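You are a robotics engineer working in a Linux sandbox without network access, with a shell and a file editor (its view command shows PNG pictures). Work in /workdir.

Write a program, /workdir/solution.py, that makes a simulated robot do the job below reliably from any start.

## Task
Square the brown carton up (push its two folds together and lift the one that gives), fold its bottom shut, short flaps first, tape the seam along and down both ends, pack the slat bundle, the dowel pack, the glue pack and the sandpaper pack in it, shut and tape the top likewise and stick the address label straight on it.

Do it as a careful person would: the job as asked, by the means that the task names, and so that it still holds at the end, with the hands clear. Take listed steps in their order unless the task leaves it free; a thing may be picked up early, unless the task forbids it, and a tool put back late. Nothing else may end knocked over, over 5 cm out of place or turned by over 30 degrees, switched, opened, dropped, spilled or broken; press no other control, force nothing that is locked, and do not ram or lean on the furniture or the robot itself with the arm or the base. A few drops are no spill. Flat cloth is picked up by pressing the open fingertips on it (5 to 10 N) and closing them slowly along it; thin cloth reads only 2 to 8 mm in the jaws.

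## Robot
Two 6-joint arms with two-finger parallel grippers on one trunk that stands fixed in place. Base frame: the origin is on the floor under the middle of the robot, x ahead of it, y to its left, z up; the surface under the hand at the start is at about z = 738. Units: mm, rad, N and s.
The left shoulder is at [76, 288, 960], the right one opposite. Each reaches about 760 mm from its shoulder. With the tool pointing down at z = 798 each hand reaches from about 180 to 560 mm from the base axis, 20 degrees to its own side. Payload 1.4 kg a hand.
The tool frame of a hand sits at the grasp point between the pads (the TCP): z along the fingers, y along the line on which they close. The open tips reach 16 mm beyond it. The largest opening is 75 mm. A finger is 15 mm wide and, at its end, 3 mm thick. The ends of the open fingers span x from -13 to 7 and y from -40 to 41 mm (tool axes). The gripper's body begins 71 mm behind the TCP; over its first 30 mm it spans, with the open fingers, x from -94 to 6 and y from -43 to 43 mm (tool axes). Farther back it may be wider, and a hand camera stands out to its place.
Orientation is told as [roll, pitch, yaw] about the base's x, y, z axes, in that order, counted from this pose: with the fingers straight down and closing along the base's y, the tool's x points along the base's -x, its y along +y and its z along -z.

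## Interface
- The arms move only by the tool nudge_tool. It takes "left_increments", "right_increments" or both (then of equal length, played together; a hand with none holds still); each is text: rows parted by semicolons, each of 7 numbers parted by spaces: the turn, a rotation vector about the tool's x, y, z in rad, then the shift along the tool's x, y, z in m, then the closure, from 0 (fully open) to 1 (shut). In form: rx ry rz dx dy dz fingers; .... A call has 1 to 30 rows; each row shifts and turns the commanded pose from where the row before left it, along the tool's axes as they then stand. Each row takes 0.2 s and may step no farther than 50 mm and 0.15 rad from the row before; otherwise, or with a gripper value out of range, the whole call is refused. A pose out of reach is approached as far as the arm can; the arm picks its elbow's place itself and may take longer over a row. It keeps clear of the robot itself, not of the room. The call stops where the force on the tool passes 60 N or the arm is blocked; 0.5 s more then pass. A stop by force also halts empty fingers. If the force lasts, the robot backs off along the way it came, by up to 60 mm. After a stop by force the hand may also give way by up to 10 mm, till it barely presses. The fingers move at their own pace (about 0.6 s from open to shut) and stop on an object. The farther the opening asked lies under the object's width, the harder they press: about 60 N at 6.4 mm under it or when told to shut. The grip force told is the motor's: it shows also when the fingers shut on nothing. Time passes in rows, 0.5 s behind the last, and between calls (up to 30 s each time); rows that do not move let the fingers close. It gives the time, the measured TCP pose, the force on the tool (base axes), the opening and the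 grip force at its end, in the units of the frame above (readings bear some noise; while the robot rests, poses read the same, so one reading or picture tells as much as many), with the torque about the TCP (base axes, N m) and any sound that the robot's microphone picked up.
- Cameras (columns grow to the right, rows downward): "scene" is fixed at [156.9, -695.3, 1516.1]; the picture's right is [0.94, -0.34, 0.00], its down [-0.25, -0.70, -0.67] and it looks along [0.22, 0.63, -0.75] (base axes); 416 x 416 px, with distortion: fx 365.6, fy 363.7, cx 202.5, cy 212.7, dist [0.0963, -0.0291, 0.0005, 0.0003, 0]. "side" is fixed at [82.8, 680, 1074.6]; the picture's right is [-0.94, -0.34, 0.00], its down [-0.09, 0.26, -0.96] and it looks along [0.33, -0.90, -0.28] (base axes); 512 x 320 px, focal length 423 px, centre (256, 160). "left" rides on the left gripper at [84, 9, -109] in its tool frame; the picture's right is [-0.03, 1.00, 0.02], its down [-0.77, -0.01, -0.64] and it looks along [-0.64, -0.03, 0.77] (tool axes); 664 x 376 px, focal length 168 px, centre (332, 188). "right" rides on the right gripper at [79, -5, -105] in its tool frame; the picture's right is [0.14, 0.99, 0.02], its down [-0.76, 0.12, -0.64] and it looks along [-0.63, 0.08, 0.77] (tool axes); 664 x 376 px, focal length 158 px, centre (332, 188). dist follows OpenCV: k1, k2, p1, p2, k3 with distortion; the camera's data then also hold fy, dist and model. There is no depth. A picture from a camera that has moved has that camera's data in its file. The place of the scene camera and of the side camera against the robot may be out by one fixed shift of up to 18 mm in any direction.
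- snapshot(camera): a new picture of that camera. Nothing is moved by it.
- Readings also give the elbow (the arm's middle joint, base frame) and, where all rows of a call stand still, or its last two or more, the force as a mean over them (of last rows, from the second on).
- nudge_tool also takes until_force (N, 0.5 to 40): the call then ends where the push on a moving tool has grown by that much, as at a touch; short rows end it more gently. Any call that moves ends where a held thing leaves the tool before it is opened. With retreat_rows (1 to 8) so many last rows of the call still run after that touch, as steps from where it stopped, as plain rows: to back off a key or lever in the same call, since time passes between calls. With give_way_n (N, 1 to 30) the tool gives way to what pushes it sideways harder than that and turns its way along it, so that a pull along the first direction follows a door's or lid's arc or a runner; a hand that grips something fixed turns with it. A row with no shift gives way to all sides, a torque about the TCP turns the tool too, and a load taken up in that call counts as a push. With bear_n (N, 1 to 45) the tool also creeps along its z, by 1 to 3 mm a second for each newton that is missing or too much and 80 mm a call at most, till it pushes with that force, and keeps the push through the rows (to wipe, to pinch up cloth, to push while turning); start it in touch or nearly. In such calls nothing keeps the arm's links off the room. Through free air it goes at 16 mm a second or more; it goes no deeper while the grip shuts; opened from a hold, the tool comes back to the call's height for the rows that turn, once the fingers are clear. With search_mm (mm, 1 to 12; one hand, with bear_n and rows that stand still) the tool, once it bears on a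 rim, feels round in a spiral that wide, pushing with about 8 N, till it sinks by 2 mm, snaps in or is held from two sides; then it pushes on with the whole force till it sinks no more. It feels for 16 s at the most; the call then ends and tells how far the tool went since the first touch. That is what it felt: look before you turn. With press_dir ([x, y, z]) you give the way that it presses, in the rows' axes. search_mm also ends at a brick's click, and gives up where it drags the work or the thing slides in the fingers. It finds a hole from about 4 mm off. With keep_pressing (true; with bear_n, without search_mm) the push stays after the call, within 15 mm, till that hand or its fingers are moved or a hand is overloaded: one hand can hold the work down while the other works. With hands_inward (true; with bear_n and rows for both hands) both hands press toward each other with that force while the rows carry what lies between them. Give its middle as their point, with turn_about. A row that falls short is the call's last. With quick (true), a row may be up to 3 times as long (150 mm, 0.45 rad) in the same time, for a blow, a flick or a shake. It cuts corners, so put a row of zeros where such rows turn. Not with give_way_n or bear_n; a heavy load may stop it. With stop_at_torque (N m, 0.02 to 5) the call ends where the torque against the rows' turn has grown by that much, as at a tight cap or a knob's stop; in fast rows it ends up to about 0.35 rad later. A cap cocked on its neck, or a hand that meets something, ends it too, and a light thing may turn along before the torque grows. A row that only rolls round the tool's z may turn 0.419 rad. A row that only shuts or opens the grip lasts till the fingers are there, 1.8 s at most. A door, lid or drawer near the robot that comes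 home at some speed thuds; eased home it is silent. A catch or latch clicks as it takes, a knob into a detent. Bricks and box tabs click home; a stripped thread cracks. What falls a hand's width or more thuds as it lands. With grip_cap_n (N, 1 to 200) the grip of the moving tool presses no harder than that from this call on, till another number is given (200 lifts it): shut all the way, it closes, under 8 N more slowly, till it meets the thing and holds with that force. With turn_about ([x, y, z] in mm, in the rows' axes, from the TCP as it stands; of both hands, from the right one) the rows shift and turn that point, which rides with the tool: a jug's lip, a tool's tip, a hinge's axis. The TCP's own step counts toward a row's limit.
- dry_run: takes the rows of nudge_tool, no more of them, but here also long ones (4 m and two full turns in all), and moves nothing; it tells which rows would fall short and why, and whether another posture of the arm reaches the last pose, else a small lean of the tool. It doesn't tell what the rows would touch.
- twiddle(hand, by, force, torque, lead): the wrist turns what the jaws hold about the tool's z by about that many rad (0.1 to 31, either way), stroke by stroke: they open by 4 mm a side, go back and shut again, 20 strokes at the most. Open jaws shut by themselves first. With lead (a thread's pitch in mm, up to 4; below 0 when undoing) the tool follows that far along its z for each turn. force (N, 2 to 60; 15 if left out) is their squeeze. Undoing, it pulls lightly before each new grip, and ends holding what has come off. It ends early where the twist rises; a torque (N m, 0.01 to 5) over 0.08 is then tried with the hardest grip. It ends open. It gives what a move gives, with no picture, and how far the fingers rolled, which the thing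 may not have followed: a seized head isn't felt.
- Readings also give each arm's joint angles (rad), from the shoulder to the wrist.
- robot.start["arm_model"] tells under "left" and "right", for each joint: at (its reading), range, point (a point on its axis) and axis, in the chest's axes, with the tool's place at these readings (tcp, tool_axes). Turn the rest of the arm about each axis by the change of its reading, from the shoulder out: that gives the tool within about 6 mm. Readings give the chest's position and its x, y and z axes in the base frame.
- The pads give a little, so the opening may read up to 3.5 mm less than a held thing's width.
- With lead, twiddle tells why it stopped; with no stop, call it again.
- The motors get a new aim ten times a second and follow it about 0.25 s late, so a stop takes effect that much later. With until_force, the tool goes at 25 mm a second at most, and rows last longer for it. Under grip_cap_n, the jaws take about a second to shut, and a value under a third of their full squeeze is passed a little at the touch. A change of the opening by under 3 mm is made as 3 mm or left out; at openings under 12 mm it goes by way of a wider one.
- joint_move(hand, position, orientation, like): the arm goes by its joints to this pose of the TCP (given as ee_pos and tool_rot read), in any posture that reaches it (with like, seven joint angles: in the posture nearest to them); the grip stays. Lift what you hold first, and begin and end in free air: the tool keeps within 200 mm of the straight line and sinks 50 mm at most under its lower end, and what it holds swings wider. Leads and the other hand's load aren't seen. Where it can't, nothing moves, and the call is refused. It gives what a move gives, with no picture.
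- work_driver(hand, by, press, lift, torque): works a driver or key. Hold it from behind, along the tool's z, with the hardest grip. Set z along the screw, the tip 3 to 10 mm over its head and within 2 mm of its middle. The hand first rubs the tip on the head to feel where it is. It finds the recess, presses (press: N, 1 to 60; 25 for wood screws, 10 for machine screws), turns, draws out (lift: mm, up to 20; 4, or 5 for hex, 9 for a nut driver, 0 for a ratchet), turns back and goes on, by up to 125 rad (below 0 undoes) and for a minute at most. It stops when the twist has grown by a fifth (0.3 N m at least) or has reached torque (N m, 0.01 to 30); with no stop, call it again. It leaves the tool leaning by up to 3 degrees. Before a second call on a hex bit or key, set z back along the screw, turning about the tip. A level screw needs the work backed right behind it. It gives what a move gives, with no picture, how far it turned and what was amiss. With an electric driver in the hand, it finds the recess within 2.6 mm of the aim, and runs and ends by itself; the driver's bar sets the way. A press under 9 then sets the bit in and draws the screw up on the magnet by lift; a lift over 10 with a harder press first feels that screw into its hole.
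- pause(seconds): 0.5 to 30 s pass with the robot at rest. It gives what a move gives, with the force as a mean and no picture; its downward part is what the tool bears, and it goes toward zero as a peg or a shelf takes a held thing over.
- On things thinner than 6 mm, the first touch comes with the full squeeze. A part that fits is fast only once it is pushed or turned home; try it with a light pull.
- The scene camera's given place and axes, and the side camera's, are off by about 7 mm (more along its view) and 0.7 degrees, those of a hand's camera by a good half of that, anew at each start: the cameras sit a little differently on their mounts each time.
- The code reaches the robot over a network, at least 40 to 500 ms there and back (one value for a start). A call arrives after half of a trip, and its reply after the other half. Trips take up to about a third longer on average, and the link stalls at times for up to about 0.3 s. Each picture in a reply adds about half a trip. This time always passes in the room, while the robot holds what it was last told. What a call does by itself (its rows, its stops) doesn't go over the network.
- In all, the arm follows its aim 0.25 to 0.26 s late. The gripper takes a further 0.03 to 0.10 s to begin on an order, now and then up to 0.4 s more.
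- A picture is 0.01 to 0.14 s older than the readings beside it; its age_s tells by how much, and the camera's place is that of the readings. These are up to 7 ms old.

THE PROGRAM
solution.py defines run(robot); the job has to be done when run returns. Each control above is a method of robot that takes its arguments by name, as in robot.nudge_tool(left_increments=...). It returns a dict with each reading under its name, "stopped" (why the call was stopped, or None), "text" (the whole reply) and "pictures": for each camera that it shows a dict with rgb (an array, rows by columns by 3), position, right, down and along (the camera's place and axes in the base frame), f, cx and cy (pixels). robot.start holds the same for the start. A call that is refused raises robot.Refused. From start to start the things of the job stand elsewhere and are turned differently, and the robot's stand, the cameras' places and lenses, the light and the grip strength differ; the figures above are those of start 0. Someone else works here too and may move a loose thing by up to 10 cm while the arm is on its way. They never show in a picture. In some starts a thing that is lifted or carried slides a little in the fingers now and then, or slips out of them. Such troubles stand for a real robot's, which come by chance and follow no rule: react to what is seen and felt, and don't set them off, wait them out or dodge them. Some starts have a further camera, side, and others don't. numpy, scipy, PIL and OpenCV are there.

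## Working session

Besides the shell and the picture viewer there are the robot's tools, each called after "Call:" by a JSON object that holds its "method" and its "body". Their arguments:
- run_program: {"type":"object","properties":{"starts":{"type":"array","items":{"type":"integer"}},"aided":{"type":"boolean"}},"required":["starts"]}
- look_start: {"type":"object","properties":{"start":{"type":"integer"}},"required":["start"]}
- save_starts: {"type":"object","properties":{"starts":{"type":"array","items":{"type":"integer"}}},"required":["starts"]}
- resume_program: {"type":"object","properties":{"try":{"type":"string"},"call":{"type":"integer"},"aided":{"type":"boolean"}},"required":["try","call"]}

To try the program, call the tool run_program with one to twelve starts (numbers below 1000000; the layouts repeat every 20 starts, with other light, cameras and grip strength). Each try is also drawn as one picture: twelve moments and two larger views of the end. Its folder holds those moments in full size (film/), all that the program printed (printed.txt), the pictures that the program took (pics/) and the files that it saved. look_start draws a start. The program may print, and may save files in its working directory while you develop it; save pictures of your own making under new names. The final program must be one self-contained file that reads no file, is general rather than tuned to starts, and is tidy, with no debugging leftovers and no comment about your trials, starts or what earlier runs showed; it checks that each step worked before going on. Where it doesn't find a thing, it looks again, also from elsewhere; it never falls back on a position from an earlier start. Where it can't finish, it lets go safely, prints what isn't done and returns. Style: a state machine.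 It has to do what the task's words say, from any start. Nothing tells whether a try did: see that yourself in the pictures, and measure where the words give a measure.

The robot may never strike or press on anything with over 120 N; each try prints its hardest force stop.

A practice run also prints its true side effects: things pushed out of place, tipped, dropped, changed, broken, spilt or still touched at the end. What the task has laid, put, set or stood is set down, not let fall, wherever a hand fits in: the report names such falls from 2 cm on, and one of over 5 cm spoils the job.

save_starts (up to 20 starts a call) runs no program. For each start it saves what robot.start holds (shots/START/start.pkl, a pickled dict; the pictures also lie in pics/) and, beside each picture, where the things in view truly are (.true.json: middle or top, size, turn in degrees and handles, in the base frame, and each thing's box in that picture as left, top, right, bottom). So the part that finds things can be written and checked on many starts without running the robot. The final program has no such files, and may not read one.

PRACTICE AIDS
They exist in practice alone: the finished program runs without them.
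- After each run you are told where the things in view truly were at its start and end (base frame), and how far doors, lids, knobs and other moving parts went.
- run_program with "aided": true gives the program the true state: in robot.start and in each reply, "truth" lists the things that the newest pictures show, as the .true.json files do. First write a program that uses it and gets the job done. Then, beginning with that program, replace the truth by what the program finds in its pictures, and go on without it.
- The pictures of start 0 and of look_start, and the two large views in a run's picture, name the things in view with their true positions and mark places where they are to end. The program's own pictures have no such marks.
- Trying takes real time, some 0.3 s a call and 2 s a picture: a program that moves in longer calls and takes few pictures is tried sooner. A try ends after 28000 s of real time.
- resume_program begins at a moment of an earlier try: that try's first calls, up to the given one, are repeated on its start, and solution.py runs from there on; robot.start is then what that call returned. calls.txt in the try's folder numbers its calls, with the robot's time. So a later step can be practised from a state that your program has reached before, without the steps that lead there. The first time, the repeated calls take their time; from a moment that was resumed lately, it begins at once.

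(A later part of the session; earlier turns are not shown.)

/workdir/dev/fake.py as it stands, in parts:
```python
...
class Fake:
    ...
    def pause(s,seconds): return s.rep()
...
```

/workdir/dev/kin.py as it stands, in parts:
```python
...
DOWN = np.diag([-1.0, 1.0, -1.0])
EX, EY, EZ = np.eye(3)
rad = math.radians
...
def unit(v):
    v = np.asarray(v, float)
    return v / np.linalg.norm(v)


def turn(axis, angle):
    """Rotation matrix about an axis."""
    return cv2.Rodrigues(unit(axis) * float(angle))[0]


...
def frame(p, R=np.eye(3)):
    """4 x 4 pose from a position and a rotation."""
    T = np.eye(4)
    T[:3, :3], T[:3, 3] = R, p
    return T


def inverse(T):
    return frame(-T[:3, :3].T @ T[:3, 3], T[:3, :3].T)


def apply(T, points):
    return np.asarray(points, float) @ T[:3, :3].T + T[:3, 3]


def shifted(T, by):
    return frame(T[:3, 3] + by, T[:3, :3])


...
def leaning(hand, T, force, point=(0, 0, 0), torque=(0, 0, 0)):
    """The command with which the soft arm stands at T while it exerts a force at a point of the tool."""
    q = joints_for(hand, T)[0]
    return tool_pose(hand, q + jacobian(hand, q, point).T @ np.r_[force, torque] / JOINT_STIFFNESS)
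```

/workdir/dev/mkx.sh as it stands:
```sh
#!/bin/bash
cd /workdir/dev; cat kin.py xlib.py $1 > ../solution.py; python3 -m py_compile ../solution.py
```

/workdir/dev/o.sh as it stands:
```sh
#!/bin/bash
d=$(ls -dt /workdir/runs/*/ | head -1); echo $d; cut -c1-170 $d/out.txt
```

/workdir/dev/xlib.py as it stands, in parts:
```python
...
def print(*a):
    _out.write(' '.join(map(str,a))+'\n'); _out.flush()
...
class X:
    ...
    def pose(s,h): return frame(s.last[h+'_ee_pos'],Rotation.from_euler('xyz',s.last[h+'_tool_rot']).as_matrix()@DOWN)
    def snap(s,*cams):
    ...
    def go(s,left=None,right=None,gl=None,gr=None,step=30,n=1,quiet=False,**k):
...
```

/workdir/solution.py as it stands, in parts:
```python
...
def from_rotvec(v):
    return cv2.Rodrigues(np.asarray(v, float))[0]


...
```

Call:
{"method": "run_program", "body": {"starts": [5], "aided": true}}

```text
start 5: the program ran to its end; ended at 25 s after 29 calls; force stops 0; side effects: none; picture: runs/011_start5/film.png
truly, at the start (base frame, mm): brown carton middle [253.0, 16.0, 743.0], turned -90.0 degrees; slat bundle middle [331.0, 262.0, 752.0], turned -170.0 degrees; brown carton inside top [208.0, 16.0, 829.0], turned -90.0 degrees; dowel pack middle [310.0, 343.0, 756.0], turned -34.0 degrees; glue pack middle [477.0, 31.0, 757.0], turned 16.0 degrees; sandpaper pack middle [522.0, 357.0, 752.0], turned -97.0 degrees; address label middle [512.0, -216.0, 816.0], turned -84.0 degrees; brown carton back wall middle [253.0, -154.0, 752.0], turned to 178.0 degrees (shut 90.0, open 0.0); brown carton back top flap middle [347.0, -154.0, 752.0], turned to 0.0 degrees (shut 90.0, open 0.0); brown carton left wall middle [252.0, 51.0, 749.0], turned to 2.0 degrees (shut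 90.0, open 0.0); brown carton front top flap middle [346.0, 16.0, 743.0], turned to 0.0 degrees (shut 90.0, open 0.0); brown carton back bottom flap middle [160.0, -154.0, 752.0], turned to 0.0 degrees (shut 90.0, open 0.0); brown carton left top flap middle [342.0, 51.0, 749.0], turned to 0.0 degrees (shut 90.0, open 0.0); brown carton front bottom flap middle [159.0, 15.0, 743.0], turned to 0.0 degrees (shut 90.0, open 0.0); brown carton left bottom flap middle [162.0, 51.0, 749.0], turned to 0.0 degrees (shut 90.0, open 0.0); label feeder middle [538.0, -213.0, 778.0], turned -84.0 degrees
truly, at the end (base frame, mm): brown carton middle [338.0, 3.0, 743.0], turned -91.0 degrees; slat bundle middle [331.0, 262.0, 752.0], turned -170.0 degrees; brown carton inside top [293.0, 4.0, 829.0], turned -91.0 degrees; dowel pack middle [310.0, 343.0, 756.0], turned -34.0 degrees; glue pack middle [530.0, 28.0, 757.0], turned 14.0 degrees; sandpaper pack middle [522.0, 357.0, 752.0], turned -97.0 degrees; address label middle [512.0, -216.0, 816.0], turned -84.0 degrees; brown carton left wall middle [339.0, 39.0, 749.0], turned to 2.0 degrees (shut 90.0, open 0.0); brown carton right wall middle [335.0, -202.0, 746.0], turned to 2.0 degrees (shut 90.0, open 0.0); brown carton left bottom flap middle [249.0, 40.0, 749.0], turned to 0.0 degrees (shut 90.0, open 0.0); brown carton back wall middle [335.0, -166.0, 752.0], turned to 178.0 degrees (shut 90.0, open 0.0); brown carton front bottom flap middle [244.0, 5.0, 743.0], turned to 0.0 degrees (shut 90.0, open 0.0); brown carton right bottom flap middle [245.0, -200.0, 746.0], turned to -0.0 degrees (shut 90.0, open 0.0); brown carton back bottom flap middle [242.0, -165.0, 752.0], turned to 0.0 degrees (shut 90.0, open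 0.0); brown carton left top flap middle [428.0, 37.0, 749.0], turned to 0.0 degrees (shut 90.0, open 0.0); brown carton back top flap middle [429.0, -168.0, 752.0], turned to 0.0 degrees (shut 90.0, open 0.0)
truly, parts that move: brown carton back wall turns from 90 (shut) to 0 (open) degrees: 178 at the start, 178 to 178 on the way, 178 at the end; brown carton back top flap turns from 90 (shut) to 0 (open) degrees: 0 at the start, 0 to 0 on the way, 0 at the end; brown carton left wall turns from 90 (shut) to 0 (open) degrees: 2 at the start, 2 to 2 on the way, 2 at the end; brown carton front top flap turns from 90 (shut) to 0 (open) degrees: 0 at the start, 0 to 0 on the way, 0 at the end; brown carton back bottom flap turns from 90 (shut) to 0 (open) degrees: 0 at the start, 0 to 0 on the way, 0 at the end; brown carton left top flap turns from 90 (shut) to 0 (open) degrees: 0 at the start, 0 to 0 on the way, 0 at the end; brown carton front bottom flap turns from 90 (shut) to 0 (open) degrees: 0 at the start, 0 to 0 on the way, 0 at the end; brown carton left bottom flap turns from 90 (shut) to 0 (open) degrees: 0 at the start, 0 to 0 on the way, 0 at the end
```

```bash
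cd /workdir; dev/o.sh
```

```text
/workdir/runs/011_start5/
   snap 0 side brown[339   9 743] y-91.0 t0 bw=178 lw=2
l t 11.9 at [338.4 160.4 751.1] err [-0.3 -0.9  2.8] [ 0.2 -0.   0. ] F [-1.3, 2.8, 3.7] w 0.0 
r t 11.9 at [ 328.6 -313.4  750.4] err [-1.8 -0.2  2.1] [-0.3  0.4  0.3] F [-0.4, 0.5, 0.2] w 0.0 
l t 12.7 at [341.1 145.5 751.1] err [ 2.7  0.2 -0.2] [ 0.  -0.4 -0.1] F [0.5, 0.8, -0.6] w 0.0 
r t 12.7 at [ 328.6 -299.   758. ] err [-2.1 -1.8 -2.3] [-0.1  0.6  0.1] F [0.9, -0.9, -0.9] w 0.0 
   snap 1 left brown[339   9 743] y-91.0 t0 bw=178 lw=2
   snap 2 right brown[339   9 743] y-91.0 t0 bw=178 lw=2 rw=2
l t 14.5 at [335.7 133.6 757.1] err [-0.7  1.5 -2.7] [0.6 0.1 0.2] F [-0.5, 1.9, 0.7] w 0.0 
r t 14.5 at [ 327.8 -282.5  766.1] err [ 1.2 -1.7 -0.6] [-0.7 -0.2  0.3] F [0.3, -0.9, -0.2] w 0.0 
   snap 3 side brown[338   4 743] y-91.0 t0 bw=178 lw=2 rw=2
l t 16.3 at [335.4 128.9 763.1] err [-0.3  1.6 -1.4] [ 0.2  0.2 -0. ] F [-0.8, -0.1, 0.4] w 0.0 
r t 16.3 at [ 326.1 -277.8  789.5] err [ 0.5 -1.7 -2.5] [-0.5  0.2  0. ] F [-0.2, 0.6, -1.9] w 0.0 
   snap 4 side brown[338   3 743] y-91.0 t0 bw=178 lw=2 rw=2
l t 17.5 at [334.8 123.5 768.1] err [ 0.5  2.7 -2.3] [0.3 0.2 0.3] F [0.3, -0.6, 1.0] w 0.0 
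r t 17.5 at [ 325.6 -269.5  795.4] err [ 1.9 -1.1 -1.5] [-0.3 -0.4  0. ] F [0.1, -0.5, -1.2] w 0.0 
   snap 5 side brown[338   3 743] y-91.0 t0 bw=178 lw=2 rw=2
l t 18.9 at [332.1 113.6 776.7] err [-0.1  1.  -1.7] [0.2 0.1 0.1] F [1.5, 0.0, -0.7] w 0.0 
r t 18.9 at [ 322.4 -260.   802.8] err [ 1.2 -1.5 -0.8] [-0.4 -0.2  0.2] F [-1.1, 1.3, 0.7] w 0.0 
   snap 6 side brown[338   3 743] y-91.0 t0 bw=178 lw=2 rw=2
l t 20.1 at [328.9 106.  783.5] err [-0.9  1.2 -3.2] [0.6 0.3 0.1] F [-0.8, 0.8, -0.4] w 0.0 
r t 20.1 at [ 321.  -251.3  809. ] err [ 2.  -2.2 -1.5] [-0.4 -0.4  0.1] F [0.8, -0.3, -0.1] w 0.0 
   snap 7 side brown[338   3 743] y-91.0 t0 bw=178 lw=2 rw=2
l t 21.5 at [326.2  97.1 795.1] err [-0.3  1.5 -2.2] [0.3 0.  0.3] F [1.3, 0.3, -0.2] w 0.0 
r t 21.5 at [ 318.2 -240.7  818.6] err [ 1.6 -2.6 -0.8] [-0.3 -0.3  0.1] F [-0.6, 0.3, 0.7] w 0.0 
   snap 8 side brown[338   3 743] y-91.0 t0 bw=178 lw=2 rw=2
l t 23.0 at [322.5  88.4 805.4] err [-0.3  1.1 -2.7] [0.4 0.2 0.3] F [0.4, -0.1, 0.4] w 0.0 
r t 23.0 at [ 316.6 -229.5  828.4] err [ 1.9 -1.7 -0. ] [-0.3 -0.5  0.2] F [-0.4, -0.1, -0.6] w 0.0 
   snap 9 side brown[338   3 743] y-91.0 t0 bw=178 lw=2 rw=2
l t 24.4 at [318.4  81.9 816.4] err [-0.4  2.3 -2.8] [0.4 0.2 0.3] F [0.5, -0.2, 0.9] w 0.0 
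r t 24.4 at [ 314.6 -219.2  836.9] err [ 1.3 -0.9 -0.7] [-0.3 -0.4  0.3] F [0.0, 0.1, 0.5] w 0.0 
   snap 10 side brown[338   3 743] y-91.0 t0 bw=178 lw=2 rw=2
   snap 11 left brown[338   3 743] y-91.0 t0 bw=178 lw=2 rw=2
   snap 12 right brown[338   3 743] y-91.0 t0 bw=178 lw=2 rw=2
```

```bash
cd /workdir; head -12 runs/011_start5/calls.txt | tr '\n' '|'; cat > dev/x1.py <<'E'
def main(x):
    def CF():
        c=x.truth['brown carton']; return frame([*c['centre'][:2],c['foot_top_z'][0]],turn(EZ,rad(c['yaw']+90)))
    x.snap('side'); C=CF()
    P=lambda p,a=0: C@frame(p,turn(EX,rad(a))@DOWN)@frame([3,0,-16])
    tip=(-3,0,16)
    x.go(P([0,140,0],-50),P([0,-310,13],50),gl=1,gr=1)
    x.go(P([0,110,-1],-50),P([0,-282,12],50),step=5)
    L,R=x.pose('left'),x.pose('right')
    def both(F,z):
        Rz=shifted(R,[0,0,z]); d=unit(apply(L,tip)-apply(Rz,tip))
        r=x.go(leaning('left',L,-F*d-EZ,tip),leaning('right',Rz,F*d,tip),step=6); x.snap('side')
        return x.truth['back wall']['now']<172 or x.truth['left wall']['now']>8 or r['stopped'] or r['left_force'][1]<F/3
    both(5,0); x.snap('left','right'); both(7,25)
    for F in (12,18,25,33):
        if both(F,25): break
    x.snap('left','right')
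E
dev/mkx.sh x1.py
```

```text
1 2.0 s nudge_tool|2 3.2 s nudge_tool|3 4.0 s nudge_tool|4 6.9 s nudge_tool|5 8.1 s nudge_tool|6 8.2 s snapshot|7 10.5 s nudge_tool|8 11.9 s nudge_tool|9 12.7 s nudge_tool|10 12.8 s snapshot|11 13.0 s snapshot|12 14.5 s nudge_tool|
```

Call:
{"method": "resume_program", "body": {"try": "011_start5", "call": 8, "aided": true}}

```text
start 5: the program ran to its end; ended at 20 s after 13 calls; force stops 0; side effects: the hand isn't clear of carton; picture: runs/012_start5/film.png
truly, at the start (base frame, mm): brown carton middle [253.0, 16.0, 743.0], turned -90.0 degrees; slat bundle middle [331.0, 262.0, 752.0], turned -170.0 degrees; brown carton inside top [208.0, 16.0, 829.0], turned -90.0 degrees; dowel pack middle [310.0, 343.0, 756.0], turned -34.0 degrees; glue pack middle [477.0, 31.0, 757.0], turned 16.0 degrees; sandpaper pack middle [522.0, 357.0, 752.0], turned -97.0 degrees; address label middle [512.0, -216.0, 816.0], turned -84.0 degrees; brown carton back wall middle [253.0, -154.0, 752.0], turned to 178.0 degrees (shut 90.0, open 0.0); brown carton back top flap middle [347.0, -154.0, 752.0], turned to 0.0 degrees (shut 90.0, open 0.0); brown carton left wall middle [252.0, 51.0, 749.0], turned to 2.0 degrees (shut 90.0, open 0.0); brown carton front top flap middle [346.0, 16.0, 743.0], turned to 0.0 degrees (shut 90.0, open 0.0); brown carton back bottom flap middle [160.0, -154.0, 752.0], turned to 0.0 degrees (shut 90.0, open 0.0); brown carton left top flap middle [342.0, 51.0, 749.0], turned to 0.0 degrees (shut 90.0, open 0.0); brown carton front bottom flap middle [159.0, 15.0, 743.0], turned to 0.0 degrees (shut 90.0, open 0.0); brown carton left bottom flap middle [162.0, 51.0, 749.0], turned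 to 0.0 degrees (shut 90.0, open 0.0); label feeder middle [538.0, -213.0, 778.0], turned -84.0 degrees
truly, at the end (base frame, mm): brown carton middle [338.0, -8.0, 743.0], turned -91.0 degrees; slat bundle middle [333.0, 244.0, 752.0], turned -170.0 degrees; brown carton inside top [293.0, -7.0, 829.0], turned -91.0 degrees; dowel pack middle [310.0, 343.0, 756.0], turned -34.0 degrees; glue pack middle [530.0, 28.0, 757.0], turned 14.0 degrees; sandpaper pack middle [522.0, 357.0, 752.0], turned -97.0 degrees; address label middle [512.0, -216.0, 816.0], turned -84.0 degrees; brown carton right wall middle [335.0, -213.0, 746.0], turned to 2.0 degrees (shut 90.0, open 0.0); brown carton left wall middle [338.0, 27.0, 749.0], turned to 2.0 degrees (shut 90.0, open 0.0); brown carton back wall middle [335.0, -178.0, 752.0], turned to 178.0 degrees (shut 90.0, open 0.0); brown carton right top flap middle [425.0, -214.0, 746.0], turned to -0.0 degrees (shut 90.0, open 0.0); brown carton right bottom flap middle [245.0, -212.0, 746.0], turned to -0.0 degrees (shut 90.0, open 0.0); brown carton left bottom flap middle [248.0, 28.0, 749.0], turned to 0.0 degrees (shut 90.0, open 0.0); brown carton left top flap middle [428.0, 26.0, 749.0], turned to 0.0 degrees (shut 90.0, open 0.0); brown carton back top flap middle [429.0, -179.0, 752.0], turned to 0.0 degrees (shut 90.0, open 0.0); brown carton back bottom flap middle [242.0, -177.0, 752.0], turned to 0.0 degrees (shut 90.0, open 0.0)
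truly, parts that move: brown carton back wall turns from 90 (shut) to 0 (open) degrees: 178 at the start, 178 to 178 on the way, 178 at the end; brown carton back top flap turns from 90 (shut) to 0 (open) degrees: 0 at the start, 0 to 0 on the way, 0 at the end; brown carton left wall turns from 90 (shut) to 0 (open) degrees: 2 at the start, 2 to 2 on the way, 2 at the end; brown carton front top flap turns from 90 (shut) to 0 (open) degrees: 0 at the start, 0 to 0 on the way, 0 at the end; brown carton back bottom flap turns from 90 (shut) to 0 (open) degrees: 0 at the start, 0 to 0 on the way, 0 at the end; brown carton left top flap turns from 90 (shut) to 0 (open) degrees: 0 at the start, 0 to 0 on the way, 0 at the end; brown carton front bottom flap turns from 90 (shut) to 0 (open) degrees: 0 at the start, 0 to 0 on the way, 0 at the end; brown carton left bottom flap turns from 90 (shut) to 0 (open) degrees: 0 at the start, 0 to 0 on the way, 0 at the end
```

```bash
cd /workdir; dev/o.sh
```

```text
/workdir/runs/012_start5/
   snap 0 side brown[339   9 743] y-91.0 t0 bw=178 lw=2
l t 12.9 at [338.2 160.5 751. ] err [-0.5 -0.8 -0.3] [-0.3  0.2  0.1] F [-1.3, 0.9, 2.9] w 0.0 
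r t 12.9 at [ 330.7 -313.3  759.2] err [ 0.3 -0.1 -5.1] [ 0.   0.1 -0. ] F [0.6, -1.0, -0.9] w 0.0 
l t 14.9 at [342.1 134.4 750.5] err [4.  3.1 0.2] [-0.6 -0.3  0.4] F [0.3, 0.2, 0.2] w 0.0 
r t 14.9 at [ 331.9 -284.8  759.3] err [ 1.   0.4 -4. ] [ 0.1 -0.  -0.2] F [0.6, -0.4, -0.3] w 0.0 
l t 16.1 at [340.3 128.  752.4] err [ 0.8  3.2 -3.4] [ 0.6 -0.2  0.4] F [0.6, 1.3, -0.4] w 0.0 
r t 16.1 at [ 332.6 -272.   766.2] err [ 4.5 -1.1 -1.4] [-0.4 -1.  -0.2] F [0.6, -0.2, -0.5] w 0.0 
   snap 1 side brown[338  -4 743] y-91.0 t0 bw=178 lw=2
   snap 2 left brown[338  -4 743] y-91.0 t0 bw=178 lw=2
   snap 3 right brown[338  -4 743] y-91.0 t0 bw=178 lw=2 rw=2
l t 18.5 at [339.8 122.7 755.7] err [ 1.   2.8 -5. ] [ 0.6 -0.2  0.3] F [-0.6, 0.7, -0.1] w 0.0 
r t 18.5 at [ 328.6 -266.1  791.2] err [ 1.4  0.3 -3.3] [ 0.1 -0.2 -0.3] F [0.6, -0.5, 0.7] w 0.0 
   snap 4 side brown[338  -8 743] y-91.0 t0 bw=178 lw=2 rw=2
l t 19.9 at [336.8 111.4 765.7] err [ 0.5  2.3 -5. ] [ 0.1 -0.2  0.4] F [1.1, 0.8, -0.6] w 0.0 
r t 19.9 at [ 327.5 -255.5  799.4] err [ 3.4 -1.4 -3. ] [-0.2 -0.7 -0.3] F [0.1, -0.1, 0.4] w 0.0 
   snap 5 side brown[338  -8 743] y-91.0 t0 bw=178 lw=2 rw=2
   snap 6 left brown[338  -8 743] y-91.0 t0 bw=178 lw=2 rw=2
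   snap 7 right brown[338  -8 743] y-91.0 t0 bw=178 lw=2 rw=2
```

```bash
cd /workdir; sed -i 's/P(\[0,-310,13\],50)/P([0,-310,7],50)/; s/P(\[0,-282,12\],50)/P([0,-280,5],50)/' dev/x1.py; dev/mkx.sh x1.py
```

```text
(no output)
```

Call:
{"method": "resume_program", "body": {"try": "011_start5", "call": 8, "aided": true}}

```text
start 5: the program ran to its end; ended at 20 s after 13 calls; force stops 0; side effects: carton is still touched; carton right is still touched; carton back is still touched; tape gun is still touched; picture: runs/013_start5/film.png
truly, at the start (base frame, mm): brown carton middle [253.0, 16.0, 743.0], turned -90.0 degrees; slat bundle middle [331.0, 262.0, 752.0], turned -170.0 degrees; brown carton inside top [208.0, 16.0, 829.0], turned -90.0 degrees; dowel pack middle [310.0, 343.0, 756.0], turned -34.0 degrees; glue pack middle [477.0, 31.0, 757.0], turned 16.0 degrees; sandpaper pack middle [522.0, 357.0, 752.0], turned -97.0 degrees; address label middle [512.0, -216.0, 816.0], turned -84.0 degrees; brown carton back wall middle [253.0, -154.0, 752.0], turned to 178.0 degrees (shut 90.0, open 0.0); brown carton back top flap middle [347.0, -154.0, 752.0], turned to 0.0 degrees (shut 90.0, open 0.0); brown carton left wall middle [252.0, 51.0, 749.0], turned to 2.0 degrees (shut 90.0, open 0.0); brown carton front top flap middle [346.0, 16.0, 743.0], turned to 0.0 degrees (shut 90.0, open 0.0); brown carton back bottom flap middle [160.0, -154.0, 752.0], turned to 0.0 degrees (shut 90.0, open 0.0); brown carton left top flap middle [342.0, 51.0, 749.0], turned to 0.0 degrees (shut 90.0, open 0.0); brown carton front bottom flap middle [159.0, 15.0, 743.0], turned to 0.0 degrees (shut 90.0, open 0.0); brown carton left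 bottom flap middle [162.0, 51.0, 749.0], turned to 0.0 degrees (shut 90.0, open 0.0); label feeder middle [538.0, -213.0, 778.0], turned -84.0 degrees
truly, at the end (base frame, mm): brown carton middle [338.0, 10.0, 743.0], turned -90.0 degrees; slat bundle middle [332.0, 248.0, 752.0], turned -169.0 degrees; brown carton inside top [294.0, 9.0, 830.0], turned -90.0 degrees; dowel pack middle [310.0, 343.0, 756.0], turned -34.0 degrees; glue pack middle [530.0, 28.0, 757.0], turned 14.0 degrees; sandpaper pack middle [522.0, 357.0, 752.0], turned -97.0 degrees; address label middle [512.0, -216.0, 816.0], turned -84.0 degrees; brown carton left wall middle [338.0, 46.0, 762.0], turned to 9.8 degrees (shut 90.0, open 0.0); brown carton right wall middle [338.0, -194.0, 757.0], turned to 9.8 degrees (shut 90.0, open 0.0); brown carton left top flap middle [428.0, 46.0, 762.0], turned to 0.0 degrees (shut 90.0, open 0.0); brown carton back wall middle [338.0, -158.0, 775.0], turned to 170.2 degrees (shut 90.0, open 0.0); brown carton left bottom flap middle [248.0, 46.0, 762.0], turned to 0.0 degrees (shut 90.0, open 0.0); brown carton right bottom flap middle [249.0, -194.0, 757.0], turned to -0.0 degrees (shut 90.0, open 0.0); brown carton back top flap middle [432.0, -158.0, 775.0], turned to 0.0 degrees (shut 90.0, open 0.0); brown carton front top flap middle [432.0, 10.0, 743.0], turned to 0.0 degrees (shut 90.0, open 0.0); brown carton front bottom flap middle [244.0, 10.0, 743.0], turned to 0.0 degrees (shut 90.0, open 0.0)
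truly, parts that move: brown carton back wall turns from 90 (shut) to 0 (open) degrees: 178 at the start, 170.2 to 178 on the way, 170.2 at the end; brown carton back top flap turns from 90 (shut) to 0 (open) degrees: 0 at the start, 0 to 0 on the way, 0 at the end; brown carton left wall turns from 90 (shut) to 0 (open) degrees: 2 at the start, 2 to 9.8 on the way, 9.8 at the end; brown carton front top flap turns from 90 (shut) to 0 (open) degrees: 0 at the start, 0 to 0 on the way, 0 at the end; brown carton back bottom flap turns from 90 (shut) to 0 (open) degrees: 0 at the start, 0 to 0 on the way, 0 at the end; brown carton left top flap turns from 90 (shut) to 0 (open) degrees: 0 at the start, 0 to 0 on the way, 0 at the end; brown carton front bottom flap turns from 90 (shut) to 0 (open) degrees: 0 at the start, 0 to 0 on the way, 0 at the end; brown carton left bottom flap turns from 90 (shut) to 0 (open) degrees: 0 at the start, 0 to 0 on the way, 0 at the end
```

```bash
cd /workdir; dev/o.sh
```

```text
/workdir/runs/013_start5/
   snap 0 side brown[339   9 743] y-91.0 t0 bw=178 lw=2 rw=2
l t 12.9 at [338.5 160.9 751.1] err [-0.2 -0.4 -0.2] [-0.3  0.3  0.2] F [-0.6, 1.1, 1.6] w 0.0 
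r t 12.9 at [ 329.5 -312.6  752.7] err [-0.9  0.6 -5.6] [ 0.1  0.3 -0. ] F [0.7, -0.2, -0.4] w 0.0 
l t 14.9 at [342.3 141.8 750.4] err [ 4.2 10.5  0.1] [-0.   0.5  1.4] F [-0.7, 8.6, 5.6] w 0.0 
r t 14.9 at [ 337.8 -292.5  750.8] err [ 6.9 -9.3 -5.5] [-1.1 -1.9 -0.5] F [0.4, -6.0, -0.2] w 0.0 
l t 15.9 at [342.4 142.  750.6] err [ 2.4  9.7 -4.9] [ 2.1 -0.1  1.1] F [-0.5, 5.6, 1.8] w 0.0 
r t 15.9 at [ 338.5 -291.8  750.4] err [  5.6 -14.3  -9. ] [-3.9 -1.7  0.4] F [-0.2, -6.0, 0.6] w 0.0 
   snap 1 side brown[337  11 743] y-90.0 t0 bw=178 lw=2 rw=2
   snap 2 left brown[337  11 743] y-90.0 t0 bw=178 lw=2 rw=2
   snap 3 right brown[337  11 743] y-90.0 t0 bw=178 lw=2 rw=2
l t 18.1 at [342.4 141.5 750.8] err [ 3.1 14.1 -9.4] [3.2 0.1 1.4] F [-1.2, 6.4, 0.3] w 0.0 
r t 18.1 at [ 339.7 -291.3  770.4] err [  8.1 -18.6 -16.3] [-5.1 -3.1  0.6] F [1.3, -5.9, -1.4] w 0.0 
   snap 4 side brown[338  11 749] y-90.0 t2 bw=178 lw=2 rw=2
l t 19.4 at [342.7 140.3 751.2] err [  5.7  23.7 -18.6] [ 6.1 -0.9  2.5] F [0.2, 10.7, 1.4] w 0.0 
r t 19.4 at [ 339.8 -289.4  774. ] err [ 12.3 -29.9 -21.1] [-7.8 -4.9  1.5] F [-0.8, -10.2, -0.2] w 0.0 
   snap 5 side brown[338  10 743] y-90.0 t0 bw=170 lw=10 rw=10
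   snap 6 left brown[338  10 743] y-90.0 t0 bw=170 lw=10 rw=10
   snap 7 right brown[338  10 743] y-90.0 t0 bw=170 lw=10 rw=10
```

```bash
cd /workdir
tail -2 runs/013_start5/calls.txt; cat > dev/x1.py <<'E'
def main(x):
    def CF():
        c=x.truth['brown carton']; return frame([*c['centre'][:2],741],turn(EZ,rad(c['yaw']+90)))
    x.snap('side'); C=CF()
    for h,e,r in (('left',[5.7,23.7,-18.6],[6.1,-0.9,2.5]),('right',[12.3,-29.9,-21.1],[-7.8,-4.9,1.5])):
        T=x.pose(h); x.cmd[h]=frame(T[:3,3]-e,from_rotvec(-np.radians(r))@T[:3,:3])
    P=lambda p,a=0: C@frame(p,turn(EX,rad(a))@DOWN)@frame([3,0,-16])
    tip=(-3,0,16)
    L=x.pose('left')
    def to(a,F):
        t=rad(a); R=P([0,-120-172*math.cos(t)-3*math.sin(t),4+172*math.sin(t)-3*math.cos(t)],50); d=unit(apply(L,tip)-apply(R,tip))
        x.go(leaning('left',L,-F*d*[1,1,0]-2*EZ,tip),leaning('right',R,F*d,tip),step=8); x.snap('scene')
    to(20,7); to(35,5); to(60,3); to(90,3); to(110,3); to(130,3)
    x.snap('side','left','right')
    for a in (120,110,100,90,80,70): to(a,0)
    x.go(P([0,160,60],-50),P([0,-290,150],50)); x.snap('scene','side')
    x.r.pause(seconds=15); x.snap('scene')
E
dev/mkx.sh x1.py
```

```text
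20 19.7 s snapshot
21 19.9 s snapshot
```

Call:
{"method": "resume_program", "body": {"try": "013_start5", "call": 21, "aided": true}}

```text
start 5: the program ran to its end; ended at 62 s after 33 calls; force stops 0; side effects: none; picture: runs/014_start5/film.png
truly, at the start (base frame, mm): brown carton middle [253.0, 16.0, 743.0], turned -90.0 degrees; slat bundle middle [331.0, 262.0, 752.0], turned -170.0 degrees; brown carton inside top [208.0, 16.0, 829.0], turned -90.0 degrees; dowel pack middle [310.0, 343.0, 756.0], turned -34.0 degrees; glue pack middle [477.0, 31.0, 757.0], turned 16.0 degrees; sandpaper pack middle [522.0, 357.0, 752.0], turned -97.0 degrees; address label middle [512.0, -216.0, 816.0], turned -84.0 degrees; brown carton back wall middle [253.0, -154.0, 752.0], turned to 178.0 degrees (shut 90.0, open 0.0); brown carton back top flap middle [347.0, -154.0, 752.0], turned to 0.0 degrees (shut 90.0, open 0.0); brown carton left wall middle [252.0, 51.0, 749.0], turned to 2.0 degrees (shut 90.0, open 0.0); brown carton front top flap middle [346.0, 16.0, 743.0], turned to 0.0 degrees (shut 90.0, open 0.0); brown carton back bottom flap middle [160.0, -154.0, 752.0], turned to 0.0 degrees (shut 90.0, open 0.0); brown carton left top flap middle [342.0, 51.0, 749.0], turned to 0.0 degrees (shut 90.0, open 0.0); brown carton front bottom flap middle [159.0, 15.0, 743.0], turned to 0.0 degrees (shut 90.0, open 0.0); brown carton left bottom flap middle [162.0, 51.0, 749.0], turned to 0.0 degrees (shut 90.0, open 0.0); label feeder middle [538.0, -213.0, 778.0], turned -84.0 degrees
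truly, at the end (base frame, mm): slat bundle middle [332.0, 250.0, 752.0], turned -169.0 degrees; dowel pack middle [310.0, 343.0, 756.0], turned -34.0 degrees; glue pack middle [530.0, 28.0, 757.0], turned 14.0 degrees; sandpaper pack middle [522.0, 357.0, 752.0], turned -97.0 degrees; address label middle [512.0, -216.0, 816.0], turned -84.0 degrees; brown carton left wall middle [336.0, 94.0, 827.0], turned to 74.2 degrees (shut 90.0, open 0.0); brown carton left bottom flap middle [246.0, 97.0, 827.0], turned to 0.0 degrees (shut 90.0, open 0.0); brown carton left top flap middle [426.0, 90.0, 827.0], turned to 1.3 degrees (shut 90.0, open 0.0); brown carton right wall middle [327.0, -150.0, 826.0], turned to 74.2 degrees (shut 90.0, open 0.0); brown carton right top flap middle [417.0, -154.0, 825.0], turned to -1.3 degrees (shut 90.0, open 0.0); brown carton right bottom flap middle [237.0, -146.0, 826.0], turned to -0.0 degrees (shut 90.0, open 0.0); brown carton front bottom flap middle [238.0, -1.0, 743.0], turned to 0.2 degrees (shut 90.0, open 0.0); red tape gun middle [478.0, -415.0, 770.0], turned 58.0 degrees; brown carton back wall middle [331.0, -51.0, 910.0], turned to 105.8 degrees (shut 90.0, open 0.0); label feeder middle [538.0, -213.0, 778.0], turned -84.0 degrees; brown carton back top flap middle [424.0, -54.0, 910.0], turned to -0.2 degrees (shut 90.0, open 0.0)
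truly, parts that move: brown carton back wall turns from 90 (shut) to 0 (open) degrees: 178 at the start, 45 to 178 on the way, 105.8 at the end; brown carton back top flap turns from 90 (shut) to 0 (open) degrees: 0 at the start, -0.2 to 1.7 on the way, -0.2 at the end; brown carton left wall turns from 90 (shut) to 0 (open) degrees: 2 at the start, 2 to 135 on the way, 74.2 at the end; brown carton front top flap turns from 90 (shut) to 0 (open) degrees: 0 at the start, 0 to 1.2 on the way, 1.2 at the end; brown carton back bottom flap turns from 90 (shut) to 0 (open) degrees: 0 at the start, 0 to 0 on the way, 0 at the end; brown carton left top flap turns from 90 (shut) to 0 (open) degrees: 0 at the start, -0.5 to 2.4 on the way, 1.3 at the end; brown carton front bottom flap turns from 90 (shut) to 0 (open) degrees: 0 at the start, 0 to 0.2 on the way, 0.2 at the end; brown carton left bottom flap turns from 90 (shut) to 0 (open) degrees: 0 at the start, 0 to 0 on the way, 0 at the end
```

```bash
cd /workdir; dev/o.sh | grep -v '^l t'; python3 dev/sheet.py - 6 330
```

```text
/workdir/runs/014_start5/
   snap 0 side brown[338  10 743] y-90.0 t0 bw=170 lw=10 rw=10
r t 21.6 at [ 337.1 -286.2  804.6] err [  6.  -18.9 -15.4] [-4.3 -2.8  0.4] F [-0.5, -6.0, 1.7] w 0.0 
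   snap 1 scene brown[337  10 750] y-90.0 t3 bw=168 lw=12 rw=12
r t 23.4 at [ 340.6 -277.1  841.4] err [  7.8 -23.1 -14.2] [-5.3 -3.   0.1] F [-0.4, -7.7, 1.0] w 0.0 
   snap 2 scene brown[338  13 761] y-90.0 t8 btf=2 bw=169 lw=11 rw=11
r t 26.2 at [ 336.7 -212.8  896.1] err [ 2.7 -6.5 -7. ] [-1.2 -0.7 -0.5] F [0.2, -1.9, -0.6] w 0.0 
   snap 3 scene brown[336  11 745] y-91.0 t1 btf=2 bw=124 lw=56 rtf=-2 rw=56
r t 29.3 at [ 337.3 -124.4  924.3] err [ 3.2 -1.6 -0.6] [ 0.8 -0.3 -0.6] F [-1.0, -1.8, 0.6] w 0.0 
   snap 4 scene brown[336  11 744] y-91.0 t0 btf=2 bw=92 lw=88 rw=88
r t 31.7 at [337.3 -63.9 920.3] err [3.2 1.  6.5] [ 2.1 -1.2 -0.1] F [-0.6, -0.5, 1.3] w 0.0 
   snap 5 scene brown[336  11 744] y-91.0 t1 btf=2 bw=72 lw=108 rw=108
r t 34.1 at [334.2 -16.  890.1] err [ 0.3 -2.6  6.4] [ 1.6  0.3 -0.1] F [-1.1, -3.6, 2.9] w 0.0 
   snap 6 scene brown[332  -5 751] y-92.0 t4 bw=45 ltf=2 lw=135 rw=135
   snap 7 side brown[332  -5 751] y-92.0 t4 bw=45 ltf=2 lw=135 rw=135
   snap 8 left bw=45 ltf=2 lw=135 rw=135
   snap 9 right brown[332  -5 751] y-92.0 t4 bw=45 ltf=2 lw=135 rw=135
r t 36.4 at [336.3 -37.9 903.6] err [ 1.3  1.  -2.1] [ 0.6 -0.1 -0.2] F [0.7, -0.1, 0.3] w 0.0 
   snap 10 scene brown[332  -5 743] y-92.0 t0 bw=57 lw=123 rw=123
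r t 38.0 at [335.4 -65.3 915.4] err [ 0.4  0.9 -2.5] [ 0.6 -0.1 -0.3] F [0.0, 0.7, 0.6] w 0.0 
   snap 11 scene brown[332  -5 743] y-92.0 t0 bw=67 lw=113 rw=113
r t 39.6 at [334.7 -93.5 922.5] err [-0.3  1.8 -2.7] [ 0.6  0.1 -0.3] F [-1.1, -0.4, 0.5] w 0.0 
   snap 12 scene brown[332  -5 743] y-92.0 t0 bw=76 lw=104 rw=104
r t 41.1 at [ 334.8 -122.9  924.6] err [-0.2  2.4 -2.7] [ 0.6 -0.  -0.2] F [-0.5, 0.6, 0.6] w 0.0 
   snap 13 scene brown[332  -5 743] y-92.0 t0 bw=86 lw=94 rw=94
r t 42.7 at [ 334.7 -154.3  921.9] err [-0.3  0.8 -2.3] [ 0.3 -0.5 -0.3] F [0.1, -0.4, -0.2] w 0.0 
   snap 14 scene brown[332  -5 743] y-92.0 t0 bw=96 lw=84 rw=84
r t 44.3 at [ 332.7 -182.9  914.9] err [-2.3  1.  -1. ] [ 0.3 -0.  -0.3] F [-1.3, -0.1, -0.6] w 0.0 
   snap 15 scene brown[332  -5 743] y-92.0 t0 bw=106 lw=74 rw=74
r t 46.0 at [ 336.1 -291.3  897.5] err [ 1.1  1.  -3.8] [ 0.4 -0.7 -0.4] F [0.1, 0.1, 0.9] w 0.0 
   snap 16 scene brown[332  -5 743] y-92.0 t0 lw=74 rw=74
   snap 17 side brown[332  -5 743] y-92.0 t0 bw=106 lw=74 rw=74
   snap 18 scene brown[332  -5 743] y-92.0 t0 bw=106 lw=74 rw=74
/workdir/runs/014_start5 20
```

```bash
cd /workdir
cat > dev/viz.py <<'E'
import sys; sys.path.insert(0,'/workdir/dev')
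from kin import *
import pickle,json,glob
np.set_printoptions(precision=1,suppress=True,linewidth=200)
def camT(p): return frame(p['position'],np.column_stack([p['right'],p['down'],p['along']]))
def proj(p,P,T=None):
    c=apply(inverse(camT(p) if T is None else T),np.atleast_2d(P)); x=c[:,0]/c[:,2]; y=c[:,1]/c[:,2]
    if 'dist' in p:
        k1,k2,p1,p2,k3=p['dist']; r2=x*x+y*y; s=1+k1*r2+k2*r2*r2+k3*r2**3
        x,y=x*s+2*p1*x*y+p2*(r2+2*x*x),y*s+p1*(r2+2*y*y)+2*p2*x*y
    uv=np.c_[p['cx']+p['f']*x,p['cy']+p.get('fy',p['f'])*y]; uv[c[:,2]<5]=np.nan
    return uv
def truth(i):
    seen={}
    for f in glob.glob(f'/workdir/shots/{i}/pics/*.true.json'):
        for t in json.load(open(f))['things']: seen[t['name']]=t
    return seen
def start(i): return pickle.load(open(f'/workdir/shots/{i}/start.pkl','rb'))
def box(t):
    T=frame(t['centre'],turn(EZ,rad(t['yaw']))); s=np.array(t['size'])/2
    return apply(T,[[s[0],s[1],s[2]],[s[0],-s[1],s[2]],[-s[0],-s[1],s[2]],[-s[0],s[1],s[2]]])
def draw(im,p,P,col=(0,255,0),s=1,T=None):
    for a,b in zip(P,np.roll(P,-1,0)):
        uv=proj(p,np.linspace(a,b,30),T); uv=uv[np.isfinite(uv).all(1)&(np.abs(uv)<2000).all(1)]
        if len(uv)>1: cv2.polylines(im,[(uv*s*8).astype(np.int32)],False,col,1,cv2.LINE_AA,3)
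def ortho(p,T,xr,yr,res=1,C=None):
    X,Y=np.meshgrid(np.arange(*xr,res),np.arange(*yr,res)[::-1]); uv=proj(p,apply(T,np.c_[X.ravel(),Y.ravel(),0*X.ravel()]),C).reshape(*X.shape,2).astype(np.float32)-0.5
    return cv2.remap(p['rgb'][...,::-1],np.nan_to_num(uv[...,0],nan=-9),np.nan_to_num(uv[...,1],nan=-9),cv2.INTER_CUBIC)
def sheet(ims,cols,f='/workdir/pics/z.png'):
    h=max(i.shape[0] for i in ims); w=max(i.shape[1] for i in ims)
    ims=[np.pad(i,((0,h-i.shape[0]),(0,w-i.shape[1]),(0,0))) for i in ims]
    while len(ims)%cols: ims.append(ims[0]*0)
    cv2.imwrite(f,np.vstack([np.hstack(ims[i:i+cols]) for i in range(0,len(ims),cols)]))
E
python3 - <<'E'
import sys; sys.path.insert(0,'/workdir/dev')
from viz import *
ims=[]
for i in (1,2,4,6,8,9):
    s=start(i); t=truth(i)
    for c in('left','right'):
        p=s['pictures'][c]; im=p['rgb'][...,::-1].copy()
        for k,v in t.items():
            if 'foot_top_z' in v and k!='brown carton': draw(im,p,box(v))
        v=t['brown carton']; C=frame(v['centre'],turn(EZ,rad(v['yaw']+90)))
        draw(im,p,apply(C,[[135,120,6],[135,-290,12],[-135,-290,12],[-135,120,6]]),(255,255,0))
        ims.append(im[:260])
sheet(ims,3)
for i in range(20):
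    t=truth(i); s=start(i); print(i,[ (k[13:], int(np.dot(np.array(v['centre'])-v['pivot'],EX))) for k,v in t.items() if 'bottom' in k][:1],{c:p.get('model') for c,p in s['pictures'].items() if 'dist' in p},end=' ')
E
```

```text
0 [('back bottom flap', -44)] {'scene': 'radial'} 1 [('front bottom flap', -35)] {'scene': 'radial'} 2 [('front bottom flap', -43)] {'scene': 'radial'} 3 [('front bottom flap', -37)] {'scene': 'radial'} 4 [('front bottom flap', -42)] {'scene': 'radial'} 5 [('back bottom flap', -43)] {'scene': 'radial'} 6 [('front bottom flap', -39)] {'scene': 'radial'} 7 [('left bottom flap', -39)] {'scene': 'radial'} 8 [('left bottom flap', -43)] {'scene': 'radial'} 9 [('front bottom flap', -42)] {'scene': 'radial'} 10 [('left bottom flap', -42)] {'scene': 'radial'} 11 [('back bottom flap', -41)] {'scene': 'radial'} 12 [('front bottom flap', -42)] {'scene': 'radial'} 13 [('front bottom flap', -41)] {'scene': 'radial'} 14 [('back bottom flap', -37)] {'scene': 'radial'} 15 [('back bottom flap', -43)] {'scene': 'radial'} 16 [('back bottom flap', -43)] {'scene': 'radial'} 17 [('left bottom flap', -43)] {'scene': 'radial'} 18 [('back bottom flap', -40)] {'scene': 'radial'} 19 [('right bottom flap', -43)] {'scene': 'radial'} 
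```

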